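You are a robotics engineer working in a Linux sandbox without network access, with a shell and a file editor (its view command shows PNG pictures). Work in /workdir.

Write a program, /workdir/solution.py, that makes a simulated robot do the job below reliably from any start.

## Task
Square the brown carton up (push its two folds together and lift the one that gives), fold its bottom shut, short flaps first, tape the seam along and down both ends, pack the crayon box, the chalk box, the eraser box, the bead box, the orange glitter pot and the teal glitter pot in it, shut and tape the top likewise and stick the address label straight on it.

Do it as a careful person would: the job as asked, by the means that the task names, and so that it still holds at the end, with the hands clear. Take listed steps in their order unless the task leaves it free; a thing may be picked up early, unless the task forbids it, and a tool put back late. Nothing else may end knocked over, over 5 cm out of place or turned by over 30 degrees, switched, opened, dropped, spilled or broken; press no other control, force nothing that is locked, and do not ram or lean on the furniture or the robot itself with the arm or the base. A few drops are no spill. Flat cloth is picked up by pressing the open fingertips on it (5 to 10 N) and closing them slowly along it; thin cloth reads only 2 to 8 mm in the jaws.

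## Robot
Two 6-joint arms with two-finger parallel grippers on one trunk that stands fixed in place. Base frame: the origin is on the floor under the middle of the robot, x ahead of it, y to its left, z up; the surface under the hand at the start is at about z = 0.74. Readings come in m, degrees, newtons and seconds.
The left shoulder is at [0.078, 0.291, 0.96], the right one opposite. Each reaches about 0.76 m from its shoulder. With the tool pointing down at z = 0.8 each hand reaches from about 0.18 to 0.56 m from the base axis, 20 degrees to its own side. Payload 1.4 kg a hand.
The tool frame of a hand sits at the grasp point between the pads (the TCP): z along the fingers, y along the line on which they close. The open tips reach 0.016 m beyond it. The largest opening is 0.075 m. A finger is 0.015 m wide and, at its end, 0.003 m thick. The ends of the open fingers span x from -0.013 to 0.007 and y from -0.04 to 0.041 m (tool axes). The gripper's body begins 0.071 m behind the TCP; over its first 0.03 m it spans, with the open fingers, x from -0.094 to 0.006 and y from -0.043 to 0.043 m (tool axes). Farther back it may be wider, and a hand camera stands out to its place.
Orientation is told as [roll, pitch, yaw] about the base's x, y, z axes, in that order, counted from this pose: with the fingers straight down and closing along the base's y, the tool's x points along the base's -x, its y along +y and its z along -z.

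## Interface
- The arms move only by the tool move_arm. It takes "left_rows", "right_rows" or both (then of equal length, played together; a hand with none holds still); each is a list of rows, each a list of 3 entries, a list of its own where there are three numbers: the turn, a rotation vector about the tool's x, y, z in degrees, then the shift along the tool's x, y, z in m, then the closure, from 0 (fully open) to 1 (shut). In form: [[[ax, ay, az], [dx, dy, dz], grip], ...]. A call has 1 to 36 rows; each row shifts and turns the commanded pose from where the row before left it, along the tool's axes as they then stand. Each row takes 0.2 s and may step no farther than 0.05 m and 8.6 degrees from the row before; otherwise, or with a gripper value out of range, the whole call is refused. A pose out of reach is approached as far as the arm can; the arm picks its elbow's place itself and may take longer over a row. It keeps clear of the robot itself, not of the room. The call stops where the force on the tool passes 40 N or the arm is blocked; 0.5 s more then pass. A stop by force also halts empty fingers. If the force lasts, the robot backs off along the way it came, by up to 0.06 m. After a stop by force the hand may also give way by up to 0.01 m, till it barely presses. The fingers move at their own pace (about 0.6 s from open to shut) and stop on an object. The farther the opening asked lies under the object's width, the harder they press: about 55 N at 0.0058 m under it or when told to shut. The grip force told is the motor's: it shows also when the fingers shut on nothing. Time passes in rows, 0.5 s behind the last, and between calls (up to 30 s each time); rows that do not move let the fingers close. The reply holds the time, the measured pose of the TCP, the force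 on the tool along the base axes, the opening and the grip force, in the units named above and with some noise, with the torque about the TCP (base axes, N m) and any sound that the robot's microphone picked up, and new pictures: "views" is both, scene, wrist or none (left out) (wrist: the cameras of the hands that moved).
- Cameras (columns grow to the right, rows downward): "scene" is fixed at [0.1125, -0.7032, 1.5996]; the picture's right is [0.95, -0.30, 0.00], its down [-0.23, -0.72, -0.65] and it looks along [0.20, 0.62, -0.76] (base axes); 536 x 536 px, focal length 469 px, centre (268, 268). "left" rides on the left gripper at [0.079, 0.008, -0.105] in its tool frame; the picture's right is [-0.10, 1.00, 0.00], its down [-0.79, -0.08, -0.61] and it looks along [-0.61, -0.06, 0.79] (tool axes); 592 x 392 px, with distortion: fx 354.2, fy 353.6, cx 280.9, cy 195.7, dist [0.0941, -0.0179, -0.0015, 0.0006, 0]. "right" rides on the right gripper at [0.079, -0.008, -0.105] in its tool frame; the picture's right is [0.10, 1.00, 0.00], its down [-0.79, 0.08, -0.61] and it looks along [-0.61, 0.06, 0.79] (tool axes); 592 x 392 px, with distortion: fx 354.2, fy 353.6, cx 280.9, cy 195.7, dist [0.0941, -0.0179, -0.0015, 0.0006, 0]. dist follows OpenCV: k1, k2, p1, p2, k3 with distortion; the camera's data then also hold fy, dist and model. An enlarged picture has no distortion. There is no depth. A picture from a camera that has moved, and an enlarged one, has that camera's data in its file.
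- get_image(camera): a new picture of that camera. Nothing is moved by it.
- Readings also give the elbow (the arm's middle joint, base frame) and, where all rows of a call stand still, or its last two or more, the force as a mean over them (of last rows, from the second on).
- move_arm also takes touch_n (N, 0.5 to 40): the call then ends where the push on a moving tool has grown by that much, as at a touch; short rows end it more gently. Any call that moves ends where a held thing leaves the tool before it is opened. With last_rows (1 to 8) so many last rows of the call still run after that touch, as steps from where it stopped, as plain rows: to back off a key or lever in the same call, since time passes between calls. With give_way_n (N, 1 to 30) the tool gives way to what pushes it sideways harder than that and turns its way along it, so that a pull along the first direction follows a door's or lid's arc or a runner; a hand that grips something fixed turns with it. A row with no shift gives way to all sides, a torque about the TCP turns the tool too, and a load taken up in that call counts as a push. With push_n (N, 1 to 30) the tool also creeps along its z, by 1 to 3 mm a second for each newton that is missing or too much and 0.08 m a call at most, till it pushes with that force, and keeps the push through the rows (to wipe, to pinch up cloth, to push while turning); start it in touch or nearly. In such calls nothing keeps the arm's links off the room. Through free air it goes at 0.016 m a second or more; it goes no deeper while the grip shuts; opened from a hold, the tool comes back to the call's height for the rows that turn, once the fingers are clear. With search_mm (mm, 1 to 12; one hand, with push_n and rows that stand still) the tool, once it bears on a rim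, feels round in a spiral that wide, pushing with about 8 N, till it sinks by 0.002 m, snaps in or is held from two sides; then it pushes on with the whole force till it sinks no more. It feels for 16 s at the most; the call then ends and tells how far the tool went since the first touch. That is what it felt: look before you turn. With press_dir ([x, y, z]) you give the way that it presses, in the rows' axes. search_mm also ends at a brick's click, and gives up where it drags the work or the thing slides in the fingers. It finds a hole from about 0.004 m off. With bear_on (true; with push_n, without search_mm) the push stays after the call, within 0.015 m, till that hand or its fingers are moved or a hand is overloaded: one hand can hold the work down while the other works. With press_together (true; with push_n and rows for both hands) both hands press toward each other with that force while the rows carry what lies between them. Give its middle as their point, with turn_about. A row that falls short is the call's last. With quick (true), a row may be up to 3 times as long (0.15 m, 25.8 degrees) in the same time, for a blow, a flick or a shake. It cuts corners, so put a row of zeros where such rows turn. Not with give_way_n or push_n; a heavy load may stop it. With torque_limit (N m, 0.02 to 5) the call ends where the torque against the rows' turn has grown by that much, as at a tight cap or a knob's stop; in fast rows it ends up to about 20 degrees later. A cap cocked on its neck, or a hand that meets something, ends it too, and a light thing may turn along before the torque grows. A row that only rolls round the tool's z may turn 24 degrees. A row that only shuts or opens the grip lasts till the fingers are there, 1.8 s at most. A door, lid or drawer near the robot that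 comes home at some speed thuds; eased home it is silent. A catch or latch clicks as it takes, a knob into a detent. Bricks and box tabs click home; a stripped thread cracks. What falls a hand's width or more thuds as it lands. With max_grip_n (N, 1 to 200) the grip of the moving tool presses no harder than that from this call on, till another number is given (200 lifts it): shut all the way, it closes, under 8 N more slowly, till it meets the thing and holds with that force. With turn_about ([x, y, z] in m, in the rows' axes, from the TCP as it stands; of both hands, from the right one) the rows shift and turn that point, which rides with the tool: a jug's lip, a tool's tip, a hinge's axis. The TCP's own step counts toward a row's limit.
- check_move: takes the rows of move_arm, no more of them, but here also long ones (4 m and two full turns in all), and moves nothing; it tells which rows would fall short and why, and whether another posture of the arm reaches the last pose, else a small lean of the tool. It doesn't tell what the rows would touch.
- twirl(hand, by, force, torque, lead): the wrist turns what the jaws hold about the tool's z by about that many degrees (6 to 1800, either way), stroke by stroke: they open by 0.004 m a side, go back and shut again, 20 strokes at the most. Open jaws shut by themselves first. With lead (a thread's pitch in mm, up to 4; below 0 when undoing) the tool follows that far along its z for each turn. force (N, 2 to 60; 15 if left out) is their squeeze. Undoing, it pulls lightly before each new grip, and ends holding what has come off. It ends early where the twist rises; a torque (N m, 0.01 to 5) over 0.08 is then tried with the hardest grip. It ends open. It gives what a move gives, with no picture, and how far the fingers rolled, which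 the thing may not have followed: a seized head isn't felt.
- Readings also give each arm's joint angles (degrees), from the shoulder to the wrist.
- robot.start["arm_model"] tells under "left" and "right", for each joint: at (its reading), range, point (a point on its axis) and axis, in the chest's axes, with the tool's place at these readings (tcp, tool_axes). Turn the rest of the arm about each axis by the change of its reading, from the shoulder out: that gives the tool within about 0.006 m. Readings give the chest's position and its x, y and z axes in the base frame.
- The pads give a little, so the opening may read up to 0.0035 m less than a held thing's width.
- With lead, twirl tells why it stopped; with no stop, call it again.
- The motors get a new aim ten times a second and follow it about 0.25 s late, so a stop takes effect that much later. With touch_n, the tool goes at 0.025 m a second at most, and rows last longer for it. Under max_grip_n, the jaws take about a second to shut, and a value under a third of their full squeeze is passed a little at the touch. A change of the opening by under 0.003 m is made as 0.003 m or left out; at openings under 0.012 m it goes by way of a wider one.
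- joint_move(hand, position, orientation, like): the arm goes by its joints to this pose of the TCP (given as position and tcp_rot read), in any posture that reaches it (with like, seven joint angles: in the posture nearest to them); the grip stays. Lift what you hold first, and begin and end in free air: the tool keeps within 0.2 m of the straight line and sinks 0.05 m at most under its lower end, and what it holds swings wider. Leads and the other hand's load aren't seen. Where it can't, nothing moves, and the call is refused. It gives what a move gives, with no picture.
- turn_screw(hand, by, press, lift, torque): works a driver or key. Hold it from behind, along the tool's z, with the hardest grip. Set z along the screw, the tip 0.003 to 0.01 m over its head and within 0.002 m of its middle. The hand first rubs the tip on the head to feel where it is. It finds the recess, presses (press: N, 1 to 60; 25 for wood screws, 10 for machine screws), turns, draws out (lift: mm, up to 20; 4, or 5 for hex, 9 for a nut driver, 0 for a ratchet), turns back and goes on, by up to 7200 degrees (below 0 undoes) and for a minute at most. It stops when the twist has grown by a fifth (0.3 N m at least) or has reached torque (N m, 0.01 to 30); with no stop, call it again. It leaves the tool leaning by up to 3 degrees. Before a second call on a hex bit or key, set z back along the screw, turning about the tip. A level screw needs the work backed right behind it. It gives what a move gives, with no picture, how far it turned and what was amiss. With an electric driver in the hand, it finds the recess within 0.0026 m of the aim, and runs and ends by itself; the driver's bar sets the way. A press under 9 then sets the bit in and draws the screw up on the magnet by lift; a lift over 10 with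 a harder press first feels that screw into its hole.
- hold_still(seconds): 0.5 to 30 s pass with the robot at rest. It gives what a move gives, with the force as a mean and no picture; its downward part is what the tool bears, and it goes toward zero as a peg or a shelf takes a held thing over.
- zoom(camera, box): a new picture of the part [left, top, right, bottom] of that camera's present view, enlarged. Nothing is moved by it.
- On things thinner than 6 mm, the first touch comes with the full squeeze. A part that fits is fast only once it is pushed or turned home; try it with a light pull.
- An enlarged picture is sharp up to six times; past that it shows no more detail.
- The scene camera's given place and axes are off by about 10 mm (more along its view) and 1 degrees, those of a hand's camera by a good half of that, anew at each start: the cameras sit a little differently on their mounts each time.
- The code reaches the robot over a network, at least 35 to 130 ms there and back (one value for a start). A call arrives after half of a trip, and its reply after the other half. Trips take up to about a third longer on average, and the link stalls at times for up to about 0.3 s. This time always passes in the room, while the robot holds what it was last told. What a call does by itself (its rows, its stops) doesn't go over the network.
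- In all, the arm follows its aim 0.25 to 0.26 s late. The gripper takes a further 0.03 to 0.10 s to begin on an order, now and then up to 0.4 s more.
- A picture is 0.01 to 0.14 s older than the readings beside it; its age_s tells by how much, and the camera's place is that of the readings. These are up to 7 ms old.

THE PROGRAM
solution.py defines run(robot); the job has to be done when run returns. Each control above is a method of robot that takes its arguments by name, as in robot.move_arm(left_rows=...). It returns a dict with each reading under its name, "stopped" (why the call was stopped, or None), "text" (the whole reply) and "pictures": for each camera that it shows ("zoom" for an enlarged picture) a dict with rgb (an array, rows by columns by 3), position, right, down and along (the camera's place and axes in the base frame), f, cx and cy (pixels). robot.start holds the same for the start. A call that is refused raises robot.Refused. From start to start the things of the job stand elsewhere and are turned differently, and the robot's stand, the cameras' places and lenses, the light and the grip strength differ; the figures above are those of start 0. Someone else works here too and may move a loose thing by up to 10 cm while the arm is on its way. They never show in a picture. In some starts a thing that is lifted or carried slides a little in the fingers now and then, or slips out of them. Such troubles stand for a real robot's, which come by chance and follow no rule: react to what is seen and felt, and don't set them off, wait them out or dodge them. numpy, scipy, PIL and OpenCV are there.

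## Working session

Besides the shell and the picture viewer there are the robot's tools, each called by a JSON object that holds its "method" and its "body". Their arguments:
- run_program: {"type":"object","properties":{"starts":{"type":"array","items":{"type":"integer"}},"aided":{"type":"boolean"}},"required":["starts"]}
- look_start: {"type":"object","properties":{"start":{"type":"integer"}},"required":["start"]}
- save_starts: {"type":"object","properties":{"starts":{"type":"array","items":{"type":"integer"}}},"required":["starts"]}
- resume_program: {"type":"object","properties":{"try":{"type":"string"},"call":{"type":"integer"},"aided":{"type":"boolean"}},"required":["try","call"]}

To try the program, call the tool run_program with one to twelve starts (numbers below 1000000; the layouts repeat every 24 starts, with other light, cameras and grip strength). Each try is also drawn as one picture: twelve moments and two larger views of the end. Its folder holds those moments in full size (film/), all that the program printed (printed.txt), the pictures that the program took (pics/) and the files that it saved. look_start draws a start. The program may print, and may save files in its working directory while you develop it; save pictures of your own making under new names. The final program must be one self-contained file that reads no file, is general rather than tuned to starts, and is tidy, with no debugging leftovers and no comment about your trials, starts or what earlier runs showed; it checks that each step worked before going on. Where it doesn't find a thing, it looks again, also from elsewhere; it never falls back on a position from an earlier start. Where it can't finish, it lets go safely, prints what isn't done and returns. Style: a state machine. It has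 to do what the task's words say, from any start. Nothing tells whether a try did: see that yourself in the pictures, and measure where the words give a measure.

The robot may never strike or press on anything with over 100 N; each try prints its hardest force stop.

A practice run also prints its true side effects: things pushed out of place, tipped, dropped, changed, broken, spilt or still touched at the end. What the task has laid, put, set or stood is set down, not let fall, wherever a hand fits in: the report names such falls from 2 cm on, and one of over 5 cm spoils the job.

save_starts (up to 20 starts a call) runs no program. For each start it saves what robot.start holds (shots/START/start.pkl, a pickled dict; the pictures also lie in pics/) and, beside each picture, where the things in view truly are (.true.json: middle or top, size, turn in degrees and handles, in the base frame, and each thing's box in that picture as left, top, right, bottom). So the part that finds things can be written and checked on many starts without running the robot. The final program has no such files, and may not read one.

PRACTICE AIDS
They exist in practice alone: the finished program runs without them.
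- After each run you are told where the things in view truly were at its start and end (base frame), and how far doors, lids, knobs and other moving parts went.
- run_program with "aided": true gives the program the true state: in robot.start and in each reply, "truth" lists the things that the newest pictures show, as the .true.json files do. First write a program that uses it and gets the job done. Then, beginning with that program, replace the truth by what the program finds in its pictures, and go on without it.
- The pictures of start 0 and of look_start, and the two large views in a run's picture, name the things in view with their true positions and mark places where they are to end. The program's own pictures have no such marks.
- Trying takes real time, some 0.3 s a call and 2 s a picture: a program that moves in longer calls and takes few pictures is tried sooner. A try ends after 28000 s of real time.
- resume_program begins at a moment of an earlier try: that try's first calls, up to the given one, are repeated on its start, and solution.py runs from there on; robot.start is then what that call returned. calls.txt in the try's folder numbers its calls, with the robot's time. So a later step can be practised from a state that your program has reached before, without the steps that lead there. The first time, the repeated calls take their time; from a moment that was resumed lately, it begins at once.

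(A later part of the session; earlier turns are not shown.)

```bash
cd /workdir && for n in 33 26 29 25; do echo == $n; grep -n -i -E "pressed|lifted|at 105|at 134|opened|TROUBLE" runs/129_start$n/log.txt | head -12 | cut -c1-260; done
```

```text
== 33
35:#143 t228 pressed 367.6 l (515,261,741) e(-1,-8,-2) r(-1,0,0) f(-7,-14,1) w0 F18 L(-10,9,-10) | r (369,-77,743) e(-1,-2,0) r(-1,0,-1) f(7,17,-5) w10 F20 L(10,-9,10)
36:#144 t231 lifted 335.5 l (514,261,741) e(-1,-8,-2) r(-1,0,0) f(-7,-14,0) w0 F17 L(-10,9,-10) | r (392,-33,846) e(19,32,44) r(10,-5,2) f(7,15,-7) w12 F13 L(-10,-9,10)
37:#146 at 105 l (486,208,746) e(-4,-2,1) r1 f(-1,0,2) w0 | r (415,39,879) e(-4,-4,-11) r1 f(0,1,-3) w0 T(457,123,879) -31 tilt86  Kw:119 Lw:61 Rw:61 in (435,171,870) -112.0
38:#149 at 134 l (532,314,834) e(-4,-2,-8) r1 f(-1,1,3) w0 | r (438,93,833) e(-7,-12,-19) r4 f(0,1,-3) w0 T(473,154,778) -32 tilt88  Kw:146 Lw:34 Rw:34 in (466,236,818) -114.0
39:#151 opened l (532,315,835) e(-3,-1,-7) r1 f(0,1,2) w0 | r (385,-42,938) e(2,1,-5) r1 f(-2,-4,5) w0 T(481,173,785) -24 tilt90  Kw:146 Lw:34 Rw:34 in (466,236,818) -114.0
43:#153 t247 trouble l (533,315,836) e(-3,-1,-6) r(0,1,0) f(0,1,2) w0 F4 L(-10,-9,10) | r (131,-602,933) e(0,1,-1) r(0,-1,0) f(-1,0,2) w0 F7 L(10,-9,10)
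44:   #154 trouble T(482,171,768) -23 tilt89  Kw:146 Lw:34 in (466,236,818) -114.0
45:TROUBLE stand_up the left arm cannot reach @stand_up:2846>stand:1424>approach:913>travel:887
50:#161 t271 trouble l (406,251,783) e(0,0,0) r(0,0,0) f(0,0,0) w53 F15 L(0,0,0) | r (131,-603,934) e(0,-1,0) r(0,0,0) f(-1,0,1) w0 F4 L(10,-9,10)
51:   #162 trouble T(491,153,784) -32 tilt90  Kw:147 Lw:33 Rw:33 in (491,227,819) -122.0
52:TROUBLE stand_up left hand out of reach, approached as far as the arm can: row 4 (row 4: the arm would meet the robot @stand_up:2846>stand:1424>approach:913>travel:892>follow:909>play:640
57:#170 t296 trouble l (418,249,780) e(0,0,0) r(0,0,0) f(0,0,0) w41 F18 L(0,0,0) | r (131,-604,934) e(0,-1,0) r(0,0,0) f(-1,0,1) w0 F4 L(10,-9,10)
== 26
35:#145 t218 pressed 366.0 l (281,301,747) e(7,-7,3) r(-2,-1,1) f(8,-12,0) w0 F15 L(-3,7,-10) | r (455,-21,749) e(-1,-2,4) r(-1,0,-1) f(-8,16,-4) w11 F17 L(-7,9,-10)
36:#146 t221 lifted 356.9 l (284,304,743) e(10,-4,0) r(-1,-2,1) f(7,-13,0) w0 F15 L(-3,7,-10) | r (444,-9,808) e(-7,2,4) r(1,2,0) f(-8,15,-2) w11 F17 L(-10,-9,10)
38:#147 t225 trouble l (301,261,743) e(0,0,0) r(0,0,0) f(0,0,0) w0 F1 L(0,0,0) | r (390,92,895) e(0,0,0) r(0,0,0) f(0,0,0) w0 F2 L(0,0,0)
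39:   #148 trouble T(358,180,819) 27 tilt90  Kw:80 Lw:100 Rw:100 in (328,151,820) -65.0
40:TROUBLE square stopped in row 16 (left hand): the force on the tool passed its limit at 40 N (the readings are from @square:2834>open:1367>move:689>play:640
42:#185 t318 trouble l (243,562,934) e(1,0,0) r(0,0,0) f(0,-1,-1) w75 F6 L(10,-9,10) | r (131,-603,931) e(-1,0,-3) r(1,0,0) f(0,1,0) w75 F5 L(-10,9,10)
43:   #186 trouble T(383,137,789) 26 tilt90  Lw:46 in (330,158,818) -65.0
44:TROUBLE square the flat carton is not to be seen @square:2832>flat:2519
46:#218 t399 trouble l (241,563,935) e(-1,2,1) r(0,0,0) f(0,-1,-1) w75 F6 L(10,-9,10) | r (130,-602,930) e(-1,0,-4) r(0,1,0) f(0,1,1) w75 F5 L(-10,9,10)
47:   #219 trouble T(383,137,789) 26 tilt90  Lw:46 in (330,158,818) -65.0
48:TROUBLE square the flat carton is not to be seen @square:2832>flat:2519
== 29
31:#119 t189 trouble l (491,235,746) e(0,0,0) r(0,0,0) f(0,0,0) w0 F1 L(0,0,0) | r (369,-112,745) e(0,0,0) r(0,0,0) f(0,0,0) w12 F3 L(0,0,0)
32:   #120 trouble T(428,75,710) -11 tilt79  Kw:178 Lw:2 in (420,145,819) -110.0
33:TROUBLE square stopped in row 9 (right hand): the force on the tool passed its limit at 40 N (the readings are from @square:2832>pop:1355>move:689>play:640
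40:#141 t230 pressed 368.1 l (491,227,742) e(-3,-10,0) r(1,0,-1) f(-6,-15,2) w0 F18 L(-10,9,-10) | r (368,-120,743) e(-3,-5,0) r(-1,1,-1) f(8,22,-7) w8 F24 L(10,-9,-10)
41:#142 t232 lifted 317.1 l (486,227,742) e(-7,-11,0) r(0,1,-1) f(-6,-16,0) w0 F13 L(-10,9,-10) | r (405,-53,868) e(31,52,66) r(15,-8,3) f(5,12,-5) w10 F11 L(-10,-9,10)
42:#144 at 105 l (468,177,743) e(-4,0,-1) r1 f(0,-1,2) w0 | r (409,1,879) e(-3,-5,-11) r2 f(0,2,-3) w0 T(445,101,866) -24 tilt88  Kw:103 Lw:77 Rw:77 in (412,128,862) -108.0
43:#147 at 134 l (508,284,833) e(-3,-2,-9) r1 f(0,2,3) w0 | r (427,56,834) e(-8,-14,-18) r4 f(0,2,-3) w0 T(460,128,772) -4 tilt82  Kw:145 Lw:35 Rw:35 in (449,201,818) -111.0
44:#149 opened l (508,284,833) e(-2,-2,-8) r1 f(0,2,3) w0 | r (387,-79,940) e(5,2,-3) r1 f(-2,-3,4) w0 T(468,138,790) -12 tilt88  Kw:145 Lw:35 Rw:35 in (449,201,818) -111.0
== 25
54:#188 t311 pressed 364.4 l (446,166,741) e(3,-5,0) r(0,-1,0) f(4,-14,1) w0 F18 L(10,-9,-18) | r (532,-187,747) e(-4,2,2) r(-1,1,0) f(-3,16,-2) w11 F19 L(-10,9,-10)
55:#189 t314 lifted 349.4 l (447,167,741) e(4,-5,0) r(0,-1,0) f(4,-14,0) w0 F16 L(10,-9,-18) | r (527,-162,824) e(-7,17,20) r(4,1,1) f(-3,15,-4) w11 F16 L(-10,-9,10)
56:#191 at 105 l (465,121,741) e(6,12,-2) r2 f(1,-5,0) w0 | r (495,-56,894) e(-9,10,2) r3 f(1,1,-5) w0 T(490,34,818) 11 tilt90  Kw:77 Lw:103 Rw:103 in (455,10,820) -79.0
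57:#194 at 134 l (426,222,836) e(-4,1,-4) r1 f(-1,1,2) w0 | r (480,6,860) e(-7,7,5) r2 f(2,1,-6) w0 T(481,66,799) 12 tilt90  Kw:48 Lw:132 Rw:132 in (453,8,818) -78.0
58:#196 opened l (427,222,836) e(-3,1,-4) r0 f(-1,1,2) w0 | r (529,-158,946) e(2,-2,2) r1 f(-2,-1,2) w0 T(499,-5,814) 22 tilt89  Kw:108 Lw:72 Rw:72 in (455,10,818) -78.0
194:#428 t810 trouble l (240,562,933) e(-2,0,-1) r(0,0,1) f(-1,0,1) w75 F1 L(10,-9,10) | r (441,-12,973) e(0,-3,0) r(0,0,0) f(3,1,-1) w0 F4 L(-20,-9,10)
195:   #429 trouble T(489,-58,856) -33 tilt75  Fb:90 Lb:90 Kw:92 Lw:88 in (522,-78,848) 139.0
196:TROUBLE turn the flap is not between the jaws @turn:2926>stand:1427
```

```bash
cd /workdir && python3 dev/mont.py tmp/m.png 3 0.9 runs/129_start33/s0146_at_105.jpg runs/129_start33/s0149_at_134.jpg runs/129_start33/s0151_opened.jpg runs/129_start25/s0191_at_105.jpg runs/129_start25/s0194_at_134.jpg runs/129_start26/s0148_trouble.jpg; for n in 41 45; do grep -n -i -E "pressed|lifted|at 105|at 134|opened|TROUBLE" runs/129_start$n/log.txt | head -6 | cut -c1-260; done
```

```text
30:#121 t184 pressed 363.3 l (456,234,745) e(-2,-20,4) r(-3,0,-1) f(2,-12,1) w0 F12 L(1,9,-10) | r (523,-123,749) e(-1,-10,4) r(0,1,-1) f(0,22,-10) w11 F22 L(9,9,-10)
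31:#122 t186 lifted 351.8 l (456,244,742) e(-1,-10,1) r(-1,0,0) f(3,-15,0) w0 F14 L(1,9,-10) | r (529,-91,824) e(8,13,20) r(4,-2,1) f(-3,16,-3) w11 F17 L(-10,-9,10)
32:#124 at 105 l (470,204,741) e(1,14,-2) r2 f(1,-6,-1) w0 | r (494,16,896) e(-7,4,4) r2 f(2,3,-5) w0 T(491,112,819) 7 tilt90  Kw:80 Lw:100 Rw:100 in (454,95,820) -82.0
33:#127 at 134 l (447,303,835) e(-2,-1,-5) r1 f(0,2,3) w0 | r (484,87,863) e(-5,9,8) r2 f(2,1,-6) w0 T(483,148,800) 10 tilt90  Kw:49 Lw:131 Rw:131 in (452,94,818) -81.0
34:#129 opened l (447,303,836) e(-1,-1,-4) r1 f(0,2,3) w0 | r (516,-80,928) e(-1,0,-16) r2 f(-2,-3,5) w0 T(495,71,815) -10 tilt88  Kw:111 Lw:69 Rw:69 in (452,94,818) -81.0
108:#270 t468 trouble l (414,-25,886) e(-12,7,-24) r(1,4,0) f(3,-3,-15) w70 F13 L(10,9,-24) | r (388,-422,809) e(1,0,-6) r(0,0,0) f(-1,0,3) w22 F7 L(-10,-9,10)
22:#109 t171 trouble l (238,563,935) e(-4,1,1) r(0,0,1) f(0,0,2) w75 F6 L(10,-9,10) | r (132,-607,935) e(1,-5,1) r(0,0,0) f(0,0,3) w75 F2 L(-10,-9,10)
23:   #110 trouble   in (431,62,818) -69.0
24:TROUBLE survey not to be seen: orange glitter pot @survey:2737
40:#136 t223 trouble l (243,560,934) e(1,-2,0) r(0,0,1) f(-1,0,1) w75 F7 L(10,-9,10) | r (132,-608,938) e(1,-6,4) r(0,0,0) f(0,0,1) w75 F5 L(-10,-9,10)
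41:   #137 trouble   in (431,62,818) -69.0
42:TROUBLE survey not to be seen: orange glitter pot @survey:2737
```

View /workdir/tmp/m.png

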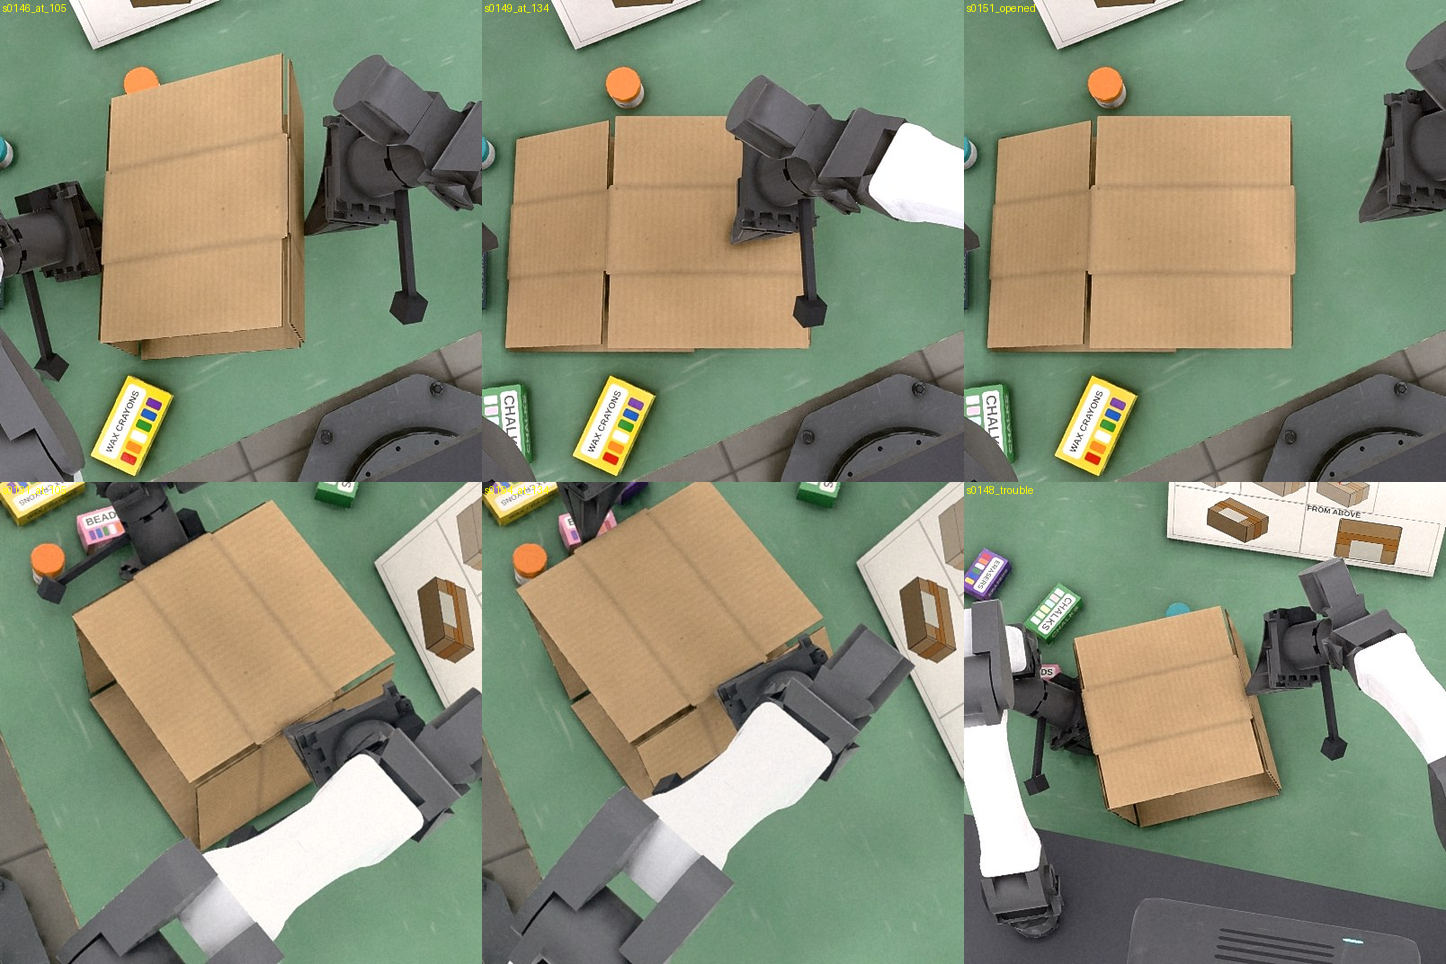

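```bash
cd /workdir && cat src/g2_flaps.py; cat src/g4_turn.py
```

```text
# ---------------------------------------------------------------- folding flaps
#
# The empty carton is so light that a push from the side tips or drags it. So a flap is either pinched
# and turned, or pressed from above with the slanted edge of the shut fingers (the claw).

Key = namedtuple("Key", "angle lean width radius centred", defaults=(False,))
TOE, BALL, ARCH, HEEL = vec((-.0105, 0, .016), (-.025, 0, -.012), (-.064, 0, -.043), (-.091, 0, -.052))
SPAN = (.07, -62, 1)
STANCES = [(y / 1000, skew, swing) for y in range(-20, 21, 5) for skew in range(0, 25, 3) for swing in range(-15, 11, 5)]


def astride(carton, side, hold, key):
    """The tool pose whose outer fingertip lies on a flap at the key's angle, or whose jaws are centred on it.

    A hold is the place along the hinge, the hand's skew along the hinge and which way round it is."""
    along, skew, flip = hold
    R = carton.flap_frame(side, 1, key.lean).R
    point = carton.flap_frame(side, 1, key.angle) @ vec(-SKIN, along, key.radius)
    return tip_at(point + R[:, 0] * (SKIN if key.centred else max(key.width / 2, SKIN)),
                  R @ axes(vec(0, sin(skew), -cos(skew)), y=flip * X))


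def holds(low, high):
    return [(along / 100, skew, flip) for along in range(low, high + 1) for skew in range(-64, 65, 4) for flip in (1, -1)]


def clear_of(angle, width=.045):
    return Key(angle, angle, width, .09, True)


def pinch_keys(start, *angles, radius=.045):
    return [clear_of(start), Key(start, start, .045, radius, True)] + [Key(a, a, 0, radius) for a in angles]


def best_hold(body, hand, side, keys, cartons, options, partners=(None,)):
    """The hold with the most room for all keys, and its poses. The last carton and partner go on to the end."""
    cartons, partners = (list(given) + [given[-1]] * len(keys) for given in (cartons, partners))
    rooms = np.transpose([body.ease(hand, stack([astride(carton, side, hold, key) for hold in options]),
                                    [TABLE_TOP] + carton.flaps_up(side), width=key.width, partner=partner)
                          for key, carton, partner in zip(keys, cartons, partners)])
    best = np.argmin(crowding(rooms) + [.2 * abs(skew) + 200 * abs(along) for along, skew, _ in options])
    log("  hold", hand, "NFRL"[side], options[best], ints(rooms[best]))
    return options[best], [astride(carton, side, options[best], key) for key, carton in zip(keys, cartons)]


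def claw(carton, side, stance, angle, radius, part, tilt):
    """The tool pose that lays a part of the claw on a short flap, the toe toward the near end."""
    y, skew, swing = stance
    point = carton.flap_frame(side, 1, angle) @ vec(-SKIN, 0, radius) + y * carton.pose.R[:, 1]
    skew = skew + 170 * max(point[2] - carton.hinge(side).p[2], 0) + .25 * (40 - tilt)
    R = carton.pose.R @ rot(Z, swing) @ rot(X, skew) @ pointing(180, tilt, 180)
    return Pose(point - R @ part, R)


def far_keys(start, *ends):
    return ([(start, FLAP + .02, ARCH, 40)] + [(a, FLAP, ARCH, 40) for a in np.linspace(start, max(68, start + 6), 4)]
            + [(angle, radius, HEEL, 40) for angle, radius in ends])


def near_keys(start):
    return ([(start, FLAP + .02, BALL, 30)] + [(a, FLAP, BALL, 30) for a in np.linspace(start, max(45, start + 6), 4)]
            + [(max(62, start + 12), .05, TOE, 30), (74, .052, TOE, 27), (83, .052, TOE, 24)])


def best_stance(body, carton, side, keys, obstacles, liking=lambda stance: 0, partner=None):
    ways = [[claw(carton, side, stance, *key) for key in keys] for stance in STANCES]
    rooms = body.ease("right", stack([pose for way in ways for pose in way]), obstacles, width=0, partner=partner)
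    rooms = rooms.reshape(len(ways), -1)
    best = np.argmin(crowding(rooms) + [liking(o) + .5 * o[1] + .3 * abs(o[2]) for o in STANCES])
    log("  stance", "NF"[side], STANCES[best], ints(rooms[best]))
    return STANCES[best], ways[best]


def press_flap(body, carton, side, keys, way):
    """Lead the claw from above a short flap down onto it, mostly downward so that the table holds the carton."""
    def force(angle, radius, part, _):
        lean = np.interp(angle, (60, 92), (13, 5)) if part is TOE else np.clip(90 - angle, 0, 15)
        size = (.003 * angle + .06) / radius if part is TOE else min(3 / sin(max(angle, 0) + lean), 7)
        return size * (sin(lean) * carton.hinge(side).R[:, 0] - cos(lean) * Z)

    body.right.presses_at = (BALL + 2 * TOE) / 3 if side == NEAR else ARCH
    body.approach("right", way[0], 1, 0)
    body.move(right=way[1], speed=.06)
    body.bear("right", [(pose, force(*key)) for pose, key in zip(way[2:], keys[2:])], vec(.15, .15, 1))


def lean_far_flap(body, carton, shapes=()):
    """Pinch the far flap and lean it in.

    With shapes, the left hand pinches the left flap, both hands first lead the tube through these, and the left holds on."""
    count, cartons = len(shapes), [carton, carton, *shapes]
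    keys = pinch_keys(carton.upper[FAR], *[0] * count, 25, 55) + [Key(28, 28, .045, .045, True), clear_of(28)]
    _, right = best_hold(body, "right", FAR, keys, cartons, holds(-4, 4))
    body.approach("right", right[0], closure(.045), 0)
    body.move(right=[right[1], 1, 1, 1, 1], speed=.08)
    if shapes:
        partners = body.right.angles(stack([right[1], *right[1:]]))
        keys = pinch_keys(carton.upper[LEFT], *[0] * (count + 4), radius=.057)
        _, left = best_hold(body, "left", LEFT, keys, cartons, holds(-9, -5), partners)
        body.approach("left", left[0], closure(.045), 0)
        body.move(left=[left[1], 1, 1, 1, 1], speed=.08); dbg("both")
        body.move(left[2:2 + count], right[2:2 + count], speed=.06, spin=20); dbg("squared")
    body.move(right=[(right[-4], -1.5 * Z), right[-3], (right[-2], FREE)] + [closure(.045)] * 3 + [right[-1]], speed=.08, spin=30)


def truing_shapes(carton, goal):
    """The tube on its way to the goal: sheared beyond square, the more the more it has sprung back, and then square."""
    beyond = np.clip(90 + 1.5 * (90 - carton.corner), 60, 128)
    return [goal._replace(pose=goal.pose.turned(rot(Z, .7 * (90 - corner)), goal.pose.p), corner=corner)
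            for corner in (90, (90 + beyond) / 2, beyond, (90 + beyond) / 2, 90)]


def crease_far_flap(body, carton):
    """Bend the far flap so far in that it stays between the long ones and keeps the tube square."""
    keys = far_keys(carton.upper[FAR], (90, .05), (108, .05))
    stance, way = best_stance(body, carton, FAR, keys, carton.flaps_up(FAR), partner=body.left.q)
    press_flap(body, carton, FAR, keys, way)
    body.move(right=[(claw(carton, FAR, stance, 75, .05, HEEL, 40), FREE), way[2], way[0]], speed=.1)


def spanning(carton, start):
    """Poses and forces of open jaws that press the right flap down from this angle and end on both long flaps."""
    keys = (start - 10, .06, 0), (start + 8, .06, 2), (start / 2 + 45, .058, 4), (78, .054, 4), (90, .05, 4)
    return [(astride(carton, RIGHT, SPAN, Key(angle, 0, .07, radius)), force * carton.flap_frame(RIGHT, 1, angle).R[:, 0])
            for angle, radius, force in keys]


def hold_shut(body, eyes, carton):
    """Press the right flap down and hold both long flaps with the left hand's open jaws."""
    for _ in range(3):
        body.approach("left", spanning(carton, 30)[0][0].shifted(.025 * Z), closure(.07), 0)
        carton = eyes.glance(carton, "left", bend=(0, 0, 10, 0))
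        way = spanning(carton, np.clip(carton.upper[RIGHT], 20, 45))
        body.move(left=[*way, -14 * Z], speed=.06); dbg("both")
        if norm(body.left.lag) < .02 and body.left.lag[2] < .012:
            body.things["carton"] = carton._replace(upper=SHUT)
            return body.things["carton"]
        body.move(left=[(pose, FREE) for pose, _ in way[::-2]] + [way[0][0].shifted(.025 * Z)], speed=.1)
    raise Trouble("the last flap does not go down")


class Folding:
    """The plan for shutting the upper flaps, and its steps."""

    def __init__(self, body, eyes, carton):
        self.body, self.eyes, self.carton = body, eyes, carton
        shorts_down, one_down = self.shut(NEAR, FAR), self.shut(NEAR, FAR, LEFT)
        longs = [carton.flap(LEFT), carton.flap(RIGHT)]
        self.foot_keys = far_keys(min(carton.upper[FAR], 56), (90, .046), (96, .045), (97, .052))
        stance, self.foot = best_stance(body, carton, FAR, self.foot_keys, longs, lambda o: 4000 * o[0] - 2 * o[2])
        self.lift = [claw(carton, FAR, stance, *key, 40)
                     for key in ((80, .05, HEEL), (45, FLAP, ARCH), (25, FLAP + .035, ARCH))]
        self.toe_keys = near_keys(min(carton.upper[NEAR], 50))
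        _, self.toe = best_stance(body, carton, NEAR, self.toe_keys, longs, lambda o: 4000 * o[0])
        q = body.right.angles(stack([self.toe[-1], self.foot[-1], self.lift[-1]]))

        start = min(carton.upper[LEFT], 52)
        keys = pinch_keys(start, *np.maximum((15, 33, 52, 69), start)) + [clear_of(69, .02)]
        hold, self.turn = best_hold(body, "left", LEFT, keys, [shorts_down], holds(-9, -7), q[[0, 1, 1, 1, 2]])
        self.fork = [astride(carton, LEFT, (along,) + hold[1:], Key(0, 0, .035, radius, True))
                     for along, radius in ((-.078, .05), (-.07, .012), (-.068, -.006))]

        start = min(carton.upper[RIGHT], 45)
        keys = pinch_keys(start, *np.maximum((20, 45, 68), start)) + [Key(38, 38, .03, .045, True), clear_of(38)]
        _, self.lean = best_hold(body, "left", RIGHT, keys, [one_down], [(.08, skew, 1) for skew in (-64, -60, -56)])
        span = [pose for pose, _ in spanning(carton, 30)]
        partners = body.left.angles(stack([*self.turn[5:], *self.lean[::2], span[0].shifted(.025 * Z), span[0], span[-1]]))
        pin = [carton.on_flap(LEFT, angle, radius, .06) for angle, radius in ((69, .052), (90, .048))]
        R = body.attitude("right", [pin[0] + .03 * Z, *pin], [carton.flap(RIGHT), carton.flap(RIGHT, 1, 45)],
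                          [[carton.flap(LEFT, 1, angle)] for angle in (60, 64, 90)], partners)
        self.pin = [tip_at(point, R) for point in pin]

    def shut(self, *sides):
        return self.carton.folded(sides, 90)

    def follow(self, guess, **doubt):
        """See where the carton has slid to, and take the plan along."""
        pose = self.eyes.glance(guess, "left", **doubt).pose
        shift, self.carton = pose @ self.carton.pose.inverse(), self.carton._replace(pose=pose)
        for poses in (self.foot, self.turn, self.fork, self.lean, self.pin):
            poses[:] = [shift @ pose for pose in poses]

    def short_flaps(self):
        """The right claw folds the near flap, a left finger takes it over, and the claw then stands on both."""
        body = self.body
        press_flap(body, self.carton, NEAR, self.toe_keys, self.toe); dbg("near")
        body.things["carton"] = self.shut(NEAR)
        body.approach("left", self.turn[0], closure(.035), 0)
        self.follow(self.shut(NEAR), bend=(10, 0, 0, 4))
        body.move([self.fork[0], (self.fork[1], -1 * Z), (self.fork[2], -5 * Z)], speed=.06); dbg("fork")
        body.move(right=[(self.toe[-2].shifted(.012 * Z), FREE), self.toe[3]], speed=.1); dbg("off")
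        press_flap(body, self.carton, FAR, self.foot_keys[:-1], self.foot[:-1]); dbg("toe")
        body.right.presses_at = (TOE + HEEL) / 2
        body.move((self.turn[1], FREE), (self.foot[-1], -5 * Z), speed=.08); dbg("foot")
        if body.right.lag[2] > .014:
            raise Trouble("the short flaps do not go down")
        self.follow(self.shut(NEAR, FAR), bend=(0, 0, 0, 4))

    def left_flap(self):
        """The left hand turns the left flap over the short ones, and a right fingertip pins it."""
        body, footed = self.body, self.body.right.force.any()
        if not footed:
            body.approach("left", self.turn[0], closure(.035), 0)
        body.move(left=[self.turn[1], 1, 1, 1, 1, self.turn[2], (self.turn[3], -2 * Z)], speed=.05, spin=25)
        if not body.left.pinching:
            raise Trouble("the left flap is not between the jaws")
        if footed:
            body.move(right=[(pose, FREE) for pose in self.lift], speed=.08, spin=25)
        body.bear("left", [(pose, -3 * Z) for pose in self.turn[4:6]]); dbg("68")
        if norm(body.left.lag) > .018:
            raise Trouble("the left flap does not turn")
        body.things["carton"] = self.shut(NEAR, FAR).folded([LEFT], 69)
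        body.right.presses_at = TIP
        body.approach("right", self.pin[0].shifted(.03 * Z), 1, 0); arms("above")
        body.move(right=(self.pin[0], -5 * Z), speed=.06); dbg("on")
        body.move(left=[(closure(.02), FREE)] * 2 + [self.turn[6], drawn_back(self.turn[6], .02)], speed=.08); dbg("out")
        body.move(right=(self.pin[1], -6 * Z), speed=.04); arms("flat")
        body.move(right=-12 * Z); dbg("pinned")
        body.things["carton"] = self.shut(NEAR, FAR, LEFT)
        if abs(body.right.lag[2]) > .012:
            raise Trouble("the left flap does not go down")

    def right_flap(self):
        """The left hand leans the right flap in, presses it down and holds both long flaps with its open jaws."""
        body, lean = self.body, self.lean
        body.approach("left", lean[0].shifted(.015 * Z), closure(.045), 0)
        self.follow(self.shut(NEAR, FAR, LEFT), bend=(0, 0, 5, 0))
        body.move(left=[*lean[:2], 1, 1, 1, 1, *lean[2:6], *[closure(.045)] * 3, lean[6]], speed=.08, spin=30); dbg("leaned")
        body.things["carton"] = self.shut(NEAR, FAR, LEFT).folded([RIGHT], 32)
        carton = hold_shut(body, self.eyes, body.things["carton"])
        body.move(right=[FREE, body.right.aimed.shifted(.04 * Z)], speed=.1)
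        return carton


# ---------------------------------------------------------------- tipping the carton over

AXLE = vec(-.06, 0, -.008)


def postures(carton):
    """The carton with its bottom taped: on its open flaps, on its end and on its bottom."""
    x, y, yaw = *carton.pose.p[:2], heading(carton.pose.R[:, 1]) - 90
    on_end = level(x, y, TABLE + LONG / 2 + SKIN, yaw) @ Pose(np.zeros(3), rot(Y, -90))
    return standing(x, y, yaw, upper=SHUT), Carton(on_end, 90.0, OPEN, SHUT), standing(x, y, yaw, lower=SHUT)


def tip_over(body, carton):
    """Two fingertips on the long walls make an axle. Lifted by it the carton swings onto its end."""
    ground = level(*carton.pose.p[:2], TABLE, carton.pose.yaw)
    inward, start = ground.R[:, 1], ground.local(carton.pose @ AXLE)
    top = vec(-.015, 0, np.linalg.norm(carton.pose.local(corners_of(carton.hull))[:, ::2] - AXLE[::2], axis=1).max() + .035)
    end = vec(0, 0, LONG / 2 - AXLE[0] + .002)
    axles = ground @ np.vstack([np.linspace(start, top, 9), np.linspace(top, end, 6)])
    sweep = block(ground, (-.3, -SHORT / 2 - SKIN, 0), (.2, SHORT / 2 + SKIN, .3))
    ways, keys = {}, [0, 8, 9, 14]
    for hand in HANDS:
        points = axles + SIDE[hand] * (SHORT / 2 + SKIN + .001) * inward
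        rooms = body.rooms(hand, points[keys], [TABLE_TOP] + body.surroundings, [[sweep]] * len(keys))
        turning = Slerp(keys, Rotation.from_matrix(smoothest(rooms - 6)))
        ways[hand] = [tip_at(point, turning(k).as_matrix()) for k, point in enumerate(points)]
        body.approach(hand, ways[hand][0].shifted(.022 * SIDE[hand] * inward), 1, 0)
    body.move(ways["left"][0], ways["right"][0], speed=.04)
    body.clamp(ways["left"], ways["right"], 12)
    body.move(*([FREE, body.arms[hand].aimed.shifted(.025 * SIDE[hand] * inward)] for hand in HANDS), speed=.06)
```

```bash
cd /workdir && W=230 dev/r.sh 129_start41 130 330 | grep -v "^ *attitude\|bear\|clamp" | head -90
```

```text
   #131 carton (492,71,814) -81 th70 (-1,0,10,-4) o0.98 c1.84 s1.00 | 
  stand (25, 15, -1, 45, -0.02) 13
#135 pinched l (474,61,939) e(0,-1,-2) r0 f(1,0,-1) w2 T(522,76,845) 77 tilt71  Kb:-6
#137 stood l (-7,87,63) e(-1,3,4) r1 f(2,0,-1) w2 T(483,-62,876) -45 tilt12 
== true_up #140 t230 wall 235
   #141 carton (462,-95,861) -38 th70 (0,2,2,0) o0.94 c1.61 s1.00 | 
  hold right F (0.0, -32, 1) (20,26,15,18,20,18,15,28,9,24,30)
  hold left L (-0.05, 56, -1) (35,22,18,15,12,15,18,18,4,18,18)
#152 both l (-30,68,97) e(-2,1,-7) r1 f(5,1,-4) w2 | r (107,11,83) e(-2,0,-5) r1 f(1,-1,3) w2 T(460,-91,862) -44 
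#154 squared l (-49,74,98) e(2,-1,-3) r1 f(0,0,1) w2 | r (105,-1,83) e(-1,0,-2) r0 f(0,1,-1) w2 T(486,-56,864) -38 
#156 trued l (-40,71,99) e(1,0,-2) r0 f(-2,0,2) w2 | r (78,5,113) e(0,5,-6) r0 f(-2,-4,4) w45 T(477,-47,864) -41  Rb:22
== crease #156 t264 wall 288
   #158 carton (478,-47,861) -38 th79 (0,24,-3,2) o0.92 c1.62 s0.84 |  Rb:22
  stance F (-0.01, 15, -15) (15,12,15,15,17,16,10)
#170 creased l (-39,73,97) e(-4,1,-5) r2 f(2,-1,0) w2 | r (-7,23,119) e(-1,2,-5) r1 f(0,-3,4) w0 T(475,-43,862) -39  Rb:25
   #174 carton (473,-46,861) -36 th81 (1,25,3,-2) o0.93 c1.63 s1.00 | 
== crease #174 t304 wall 359
   #175 carton (472,-45,861) -36 th78 (0,25,2,-2) o0.93 c1.63 s1.00 | 
  stance F (0.02, 24, -15) (17,15,17,18,15,16,14)
#187 creased r (-32,40,114) e(-3,1,-11) r1 f(1,-2,5) w0 T(489,-44,861) -42  Rb:58
   #191 carton (488,-46,861) -41 th85 (1,60,1,-1) o0.91 c1.64 s1.00 | 
== centre #191 t338 wall 395
== fold #191 t338 wall 395
  stance F (0.01, 18, -15) (21,18,18,18,18,15,15,15)
  stance N (0.01, 9, -5) (26,25,23,21,19,15,16,16)
  hold left L (-0.09, 64, -1) (27,34,35,27,28,17,17)
  hold left R (0.08, -56, 1) (43,47,49,44,30,50,46)
#203 near r (-84,8,55) e(-15,-6,1) r5 f(2,2,-9) w0 T(492,-52,861) -40  Lb:72 Rb:58
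   #208 carton (492,-53,861) -38 th90 (70,60,1,0) o0.85 c1.51 s0.76 |  Lb:72 Rb:58
#210 fork l (-68,77,48) e(6,2,7) r1 f(7,0,-9) w35 | r (-75,6,42) e(-1,-8,-12) r4 f(2,1,-3) w0 T(496,-56,861) -39  Lb:100 Rb:58
#212 off l (-69,77,47) e(5,2,6) r1 f(7,0,-9) w35 | r (-116,20,87) e(-1,-3,-9) r2 f(0,1,2) w0 T(496,-56,861) -40  Lb:102
#223 toe l (-69,74,46) e(5,1,5) r1 f(6,0,-8) w35 | r (-48,33,45) e(3,-1,0) r1 f(-1,0,-4) w0 T(498,-54,861) -39  Lb:103 Rb:103
#225 foot l (-92,72,94) e(4,-2,2) r1 f(-11,0,7) w35 | r (-48,34,35) e(10,-1,-8) r2 f(-2,1,-6) w0 T(497,-54,861) -39  Lb:102 Rb:112
   #227 carton (496,-55,861) -38 th90 (90,90,1,-1) o0.89 c1.44 s0.88 |  Lb:102 Rb:112
#232 68 l (-90,28,64) e(2,-1,2) r2 f(-5,-2,1) w2 | r (-34,35,127) e(-2,1,-10) r1 f(1,-1,3) w0 T(500,-53,862) -38  Kb:67 Lb:87 Rb:89
#236 t410 above l (444,26,925) e(-1,-1,1) r(-1,0,0) f(-3,1,-1) w2 F6 L(10,9,-10) | r (562,-68,969) e(1,1,9) r(0,-1,0) f(-1,0,0) w0 F10 L(12,-25,19)
#238 on l (-90,27,63) e(-1,-2,0) r0 f(-3,-1,-1) w2 | r (60,36,76) e(-1,9,6) r2 f(0,0,-5) w0 T(498,-51,861) -38  Kb:69 Lb:87 Rb:89
#240 out l (-104,-13,77) e(2,3,-5) r0 f(-6,-2,0) w20 | r (59,41,73) e(-1,9,4) r2 f(0,-1,-5) w0 T(494,-56,861) -39  Kb:69 Lb:87 Rb:89
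#241 t415 flat l (404,1,936) e(3,3,-7) r(1,1,0) f(-5,1,1) w20 F6 L(-10,9,10) | r (569,-61,924) e(8,8,12) r(1,-3,1) f(1,0,-8) w0 F14 L(4,9,-10)
#243 pinned l (-108,14,75) e(0,4,-7) r1 f(-5,-3,1) w20 | r (54,81,60) e(0,10,9) r3 f(0,0,-13) w0 T(472,-84,861) -44  Kb:48 Fb:13 Lb:86 Rb:88
   #247 carton (471,-86,861) -43 th90 (90,90,15,90) o0.87 c1.47 s0.65 |  Kb:46 Fb:14 Lb:86 Rb:88
#249 leaned l (-72,-4,116) e(4,1,-2) r1 f(-6,1,2) w45 | r (45,97,39) e(-3,-4,-13) r2 f(0,-1,-10) w0 T(453,-100,860) -48  Kb:37 Fb:38 Lb:86 Rb:86
   #253 carton (453,-101,861) -48 th90 (90,90,39,90) o0.75 c1.24 s0.51 |  Kb:37 Fb:38 Lb:86 Rb:86
#255 both l (-71,48,34) e(-7,-2,-16) r2 f(3,0,-15) w70 | r (44,108,17) e(-7,-21,-35) r6 f(0,-1,-7) w0 T(429,-114,860) -50  Kb:40 Lb:120 Rb:88
== tape #256 t451 wall 550
   #261 gun (404,-477) -91 o0.88 c1.65 s0.42 err (-1,-3) 0
#268 t466 gun r (387,-422,744) e(0,0,-1) r(0,0,0) f(1,-1,-2) w22 F5 L(10,11,-18)
   #270 carton (422,-106,861) -49 th90 (90,90,38,39) o0.88 c1.47 s0.79 |  Kb:38 Fb:40 Lb:127
#270 t468 trouble l (414,-25,886) e(-12,7,-24) r(1,4,0) f(3,-3,-15) w70 F13 L(10,9,-24) | r (388,-422,809) e(1,0,-6) r(0,0,0) f(-1,0,3) w22 F7 L(-10,-9,10)
   #271 trouble T(423,-108,865) -50 tilt4  Kb:38 Fb:40 Lb:127
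TROUBLE tape the flaps are not shut @tape:2900
   #279 gun (404,-481) -90 o0.87 c1.64 s0.36 err (-3,-4) 0
== review #285 t499 wall 600
   #294 carton (431,-108,861) -49 th88 (86,84,39,38) o0.93 c1.49 s2.90 |  Kb:38 Fb:40 Lb:87 Rb:87
== centre #294 t522 wall 619
  slide 5 of 5 (0,80,-15,0,-80,-15) (128,128,127,126,126)
   #309 carton (486,-62,861) -31 th88 (80,87,39,39) o0.96 c1.74 s1.00 |  Kb:38 Fb:40 Lb:87
== centre #309 t554 wall 646
  slide 2 of 2 (50,80,-15,50,-80,-15) (129,128)
   #323 carton (489,-65,861) -36 th88 (79,87,38,39) o0.96 c1.78 s1.00 |  Kb:38 Fb:40 Rb:87
== centre #323 t579 wall 666
== fold #323 t579 wall 666
  stance F (-0.01, 9, -10) (-3,-5,-6,-5,-8,-7,-8,-13)
  stance N (0.01, 3, -10) (7,6,5,4,2,2,4,3)
  hold left L (-0.09, 64, -1) (-15,19,33,33,20,17,4)
  hold left R (0.08, -56, 1) (47,50,50,49,36,50,47)
```

```bash
cd /workdir && grep -n "attitude right" runs/129_start41/log.txt | head -3;  grep -n "attitude right" runs/129_start25/log.txt runs/129_start29/log.txt | head; dev/m.sh 129_start41 3 0.9 0232_68 0238_on 0240_out 0243_pinned 0249_lean 0255_both; for n in 25 29; do W=200 dev/r.sh 129_start$n | grep -E " (68|on|out|pinned) l" | head -4; done
```

```text
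73:  attitude right (20,21,8,24,25,24,25,24,25,24,25,24,25,24,25,24,25,24,25,24,25) (45,38,-81)
139:  attitude right (23,19,15,26,28,26,28,26,28,26,28,26,28,26,28,26,20,26,28,26,28) (55,20,-81)
runs/129_start25/log.txt:87:  attitude right (15,19,10,19,21,19,21,19,21,19,21,19,21,19,21,19,19,19,21,19,21) (20,35,-91)
runs/129_start29/log.txt:83:  attitude right (16,20,9,20,23,20,23,20,23,20,23,20,23,20,23,20,23,20,23,20,23) (20,35,-91)
#276 68 l (-90,31,61) e(0,-3,-1) r2 f(-3,0,0) w2 | r (-11,27,130) e(-1,0,-7) r1 f(1,-1,4) w0 T(463,-42,862) -32  Kb:67 Lb:87 Rb:89
#282 on l (-90,31,60) e(-2,-1,-3) r0 f(-2,0,-2) w2 | r (55,23,74) e(-6,-8,5) r1 f(1,2,-5) w0 T(461,-40,861) -32  Kb:70 Lb:88 Rb:89
#284 out l (-106,-18,77) e(0,0,-5) r0 f(-3,0,-1) w20 | r (56,24,72) e(-6,-7,3) r1 f(1,1,-4) w0 T(462,-40,861) -32  Kb:71 Lb:88 Rb:89
#287 pinned l (-106,-17,77) e(-1,1,-6) r0 f(-3,0,-2) w20 | r (57,20,51) e(-5,-10,0) r2 f(1,1,-11) w0 T(462,-40,861) -32  Kb:90 Lb:90 Rb:90
#252 68 l (-94,38,62) e(0,0,0) r2 f(-6,-2,0) w2 | r (-33,31,128) e(-1,-1,-9) r2 f(1,0,3) w0 T(478,-47,862) -38  Kb:67 Lb:87 Rb:89
#258 on l (-93,38,60) e(-2,0,-3) r1 f(-3,-1,-1) w2 | r (54,27,73) e(-5,-7,4) r1 f(1,2,-6) w0 T(477,-44,861) -37  Kb:70 Lb:88 Rb:89
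#260 out l (-106,-14,77) e(3,0,-5) r1 f(-5,-1,0) w20 | r (55,26,70) e(-4,-7,1) r1 f(1,2,-5) w0 T(477,-43,861) -37  Kb:72 Lb:88 Rb:89
#263 pinned l (-108,-13,77) e(1,1,-5) r1 f(-4,-1,0) w20 | r (55,23,51) e(-4,-8,0) r2 f(1,2,-12) w0 T(478,-43,861) -37  Kb:90 Lb:90 Rb:90
```

View /workdir/tmp/m.png

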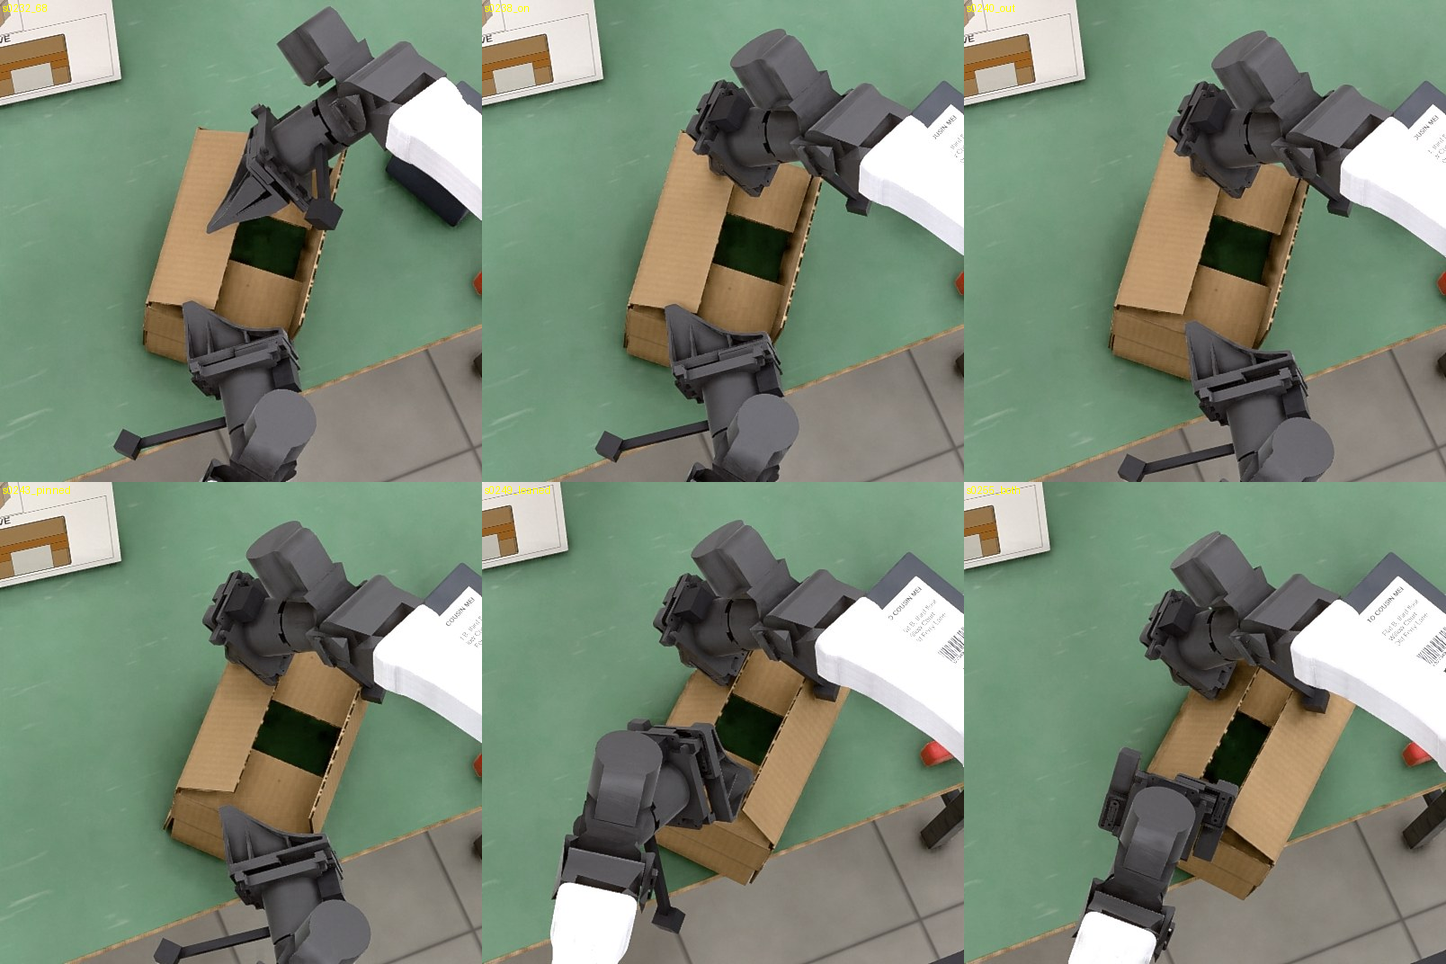

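```bash
cd /workdir && W=200 dev/r.sh 129_start41 323 600 | grep -v "^ *attitude\|bear\|clamp\|stance\|hold " | head -40; echo; W=220 dev/r.sh 129_start25 395 480 | grep -v "^ *attitude\|bear\|clamp"
```

```text
   #323 carton (489,-65,861) -36 th88 (79,87,38,39) o0.96 c1.78 s1.00 |  Kb:38 Fb:40 Rb:87
== centre #323 t579 wall 666
== fold #323 t579 wall 666
#331 68 l (-93,34,61) e(-1,-1,-2) r2 f(-3,-1,0) w2 | r (36,-96,2) e(-1,0,-2) r0 f(-1,-3,2) w0 T(490,-66,862) -36  Kb:68 Fb:40 Lb:88 Rb:88
#334 t605 above l (434,17,922) e(-3,1,-2) r(-1,0,0) f(-2,1,-1) w2 F5 L(10,11,-10) | r (554,-76,959) e(0,0,-1) r(0,0,0) f(0,-1,-1) w0 F9 L(17,-15,13)
#336 on l (-93,34,61) e(-3,-2,-3) r0 f(-2,0,-1) w2 | r (62,37,74) e(3,6,4) r2 f(2,1,-8) w0 T(488,-66,861) -36  Kb:69 Fb:40 Lb:88 Rb:88
#338 out l (-117,28,79) e(-1,1,-4) r1 f(-3,-1,0) w20 | r (44,86,52) e(-1,-5,-17) r2 f(1,0,-5) w0 T(460,-112,861) -43  Kb:38 Fb:40 Lb:86 Rb:86
#339 t610 flat l (393,-11,939) e(0,3,-4) r(1,0,0) f(-3,1,0) w20 F5 L(-10,9,10) | r (538,-86,889) e(-16,-9,-23) r(-3,5,0) f(3,0,-7) w0 F6 L(16,9,-10)
#341 pinned l (-117,55,78) e(-2,2,-4) r1 f(-3,-1,0) w20 | r (38,103,23) e(-6,-19,-28) r6 f(1,1,-11) w0 T(437,-133,861) -45  Kb:38 Lb:87 Rb:86
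#341 t611 trouble l (392,-11,939) e(0,3,-4) r(1,0,0) f(-3,1,0) w20 F5 L(-10,9,10) | r (537,-86,884) e(-17,-9,-28) r(-3,5,0) f(2,0,-11) w0 F10 L(16,9,-9)
   #342 trouble T(437,-133,861) -45  Kb:38 Lb:87 Rb:86
TROUBLE fold the left flap does not go down @fold:2878>left_flap:1654
== review #348 t627 wall 707
   #357 carton (443,-127,861) -44 th88 (85,86,43,37) o0.92 c1.56 s2.58 |  Kb:38 Fb:40 Lb:86 Rb:86
== centre #357 t648 wall 729
end #357 t648 wall 729 ['fold the bottom shut and tape it', 'pack the crayon box', 'pack the chalk box', 'pack the eraser box', 'pack the bead box', 'pack the orange glitter pot', 'pack the teal glitt


== turn #412 t762 wall 821
   #421 carton (450,-30,861) -41 th90 (90,90,90,90) o0.81 c1.18 s2.91 |  Fb:90 Lb:90
   #421 carton (465,-48,849) -32 th90 (0,0,0,0) o0.92 c1.63 s2.86 |  Fb:90 Lb:90
  tape on lid 0.0
  stand (15, 15, 1, -45, -0.02) 24
#428 pinched r (441,-12,973) e(0,-3,0) r1 f(3,1,-1) w0 T(489,-58,856) -33 tilt74  Fb:90 Lb:90
#428 t810 trouble l (240,562,933) e(-2,0,-1) r(0,0,1) f(-1,0,1) w75 F1 L(10,-9,10) | r (441,-12,973) e(0,-3,0) r(0,0,0) f(3,1,-1) w0 F4 L(-20,-9,10)
   #429 trouble T(489,-58,856) -33 tilt75  Fb:90 Lb:90
TROUBLE turn the flap is not between the jaws @turn:2926>stand:1427
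  #432 t814 move_arm !!  heard: thud
== turn #433 t820 wall 868
   #442 carton (443,-30,861) -31 th90 (90,90,90,90) o0.94 c1.72 s2.84 |  Fb:90 Lb:90
   #442 carton (458,-44,849) -22 th90 (0,0,0,0) o0.87 c1.16 s2.74 |  Fb:90 Lb:90
  tape on lid 0.65
  slide 3 of 3 (-20,80,-15,-20,-80,-15) (136,134,132)
   #455 carton (457,-45,861) -33 th90 (88,88,88,91) o0.95 c1.92 s0.98 |  Kb:90 Fb:90
== turn #457 t889 wall 921
   #466 carton (456,-44,861) -33 th90 (90,90,90,90) o0.94 c1.71 s2.90 |  Fb:90
   #466 carton (477,-64,849) -24 th90 (0,0,0,0) o0.84 c0.97 s2.93 |  Fb:90
  tape on lid 0.65
== turn #478 t950 wall 967
end #478 t950 wall 967 ['pack the crayon box', 'pack the chalk box', 'pack the eraser box', 'pack the bead box', 'pack the orange glitter pot', 'pack the teal glitter pot', 'fold the top shut and tape it', 'stick the lab
```

```bash
cd /workdir && ls runs/129_start25 | grep "^s04"; dev/m.sh 129_start25 3 0.8 0421 0428 0429 | head
```

```text
s0421_turn0.jpg
s0421_turn1.jpg
s0421_turn2.jpg
s0428_pinched.jpg
s0429_trouble.jpg
s0442_turn0.jpg
s0442_turn1.jpg
s0442_turn2.jpg
s0455_turn0.jpg
s0466_turn0.jpg
s0466_turn1.jpg
s0466_turn2.jpg
```

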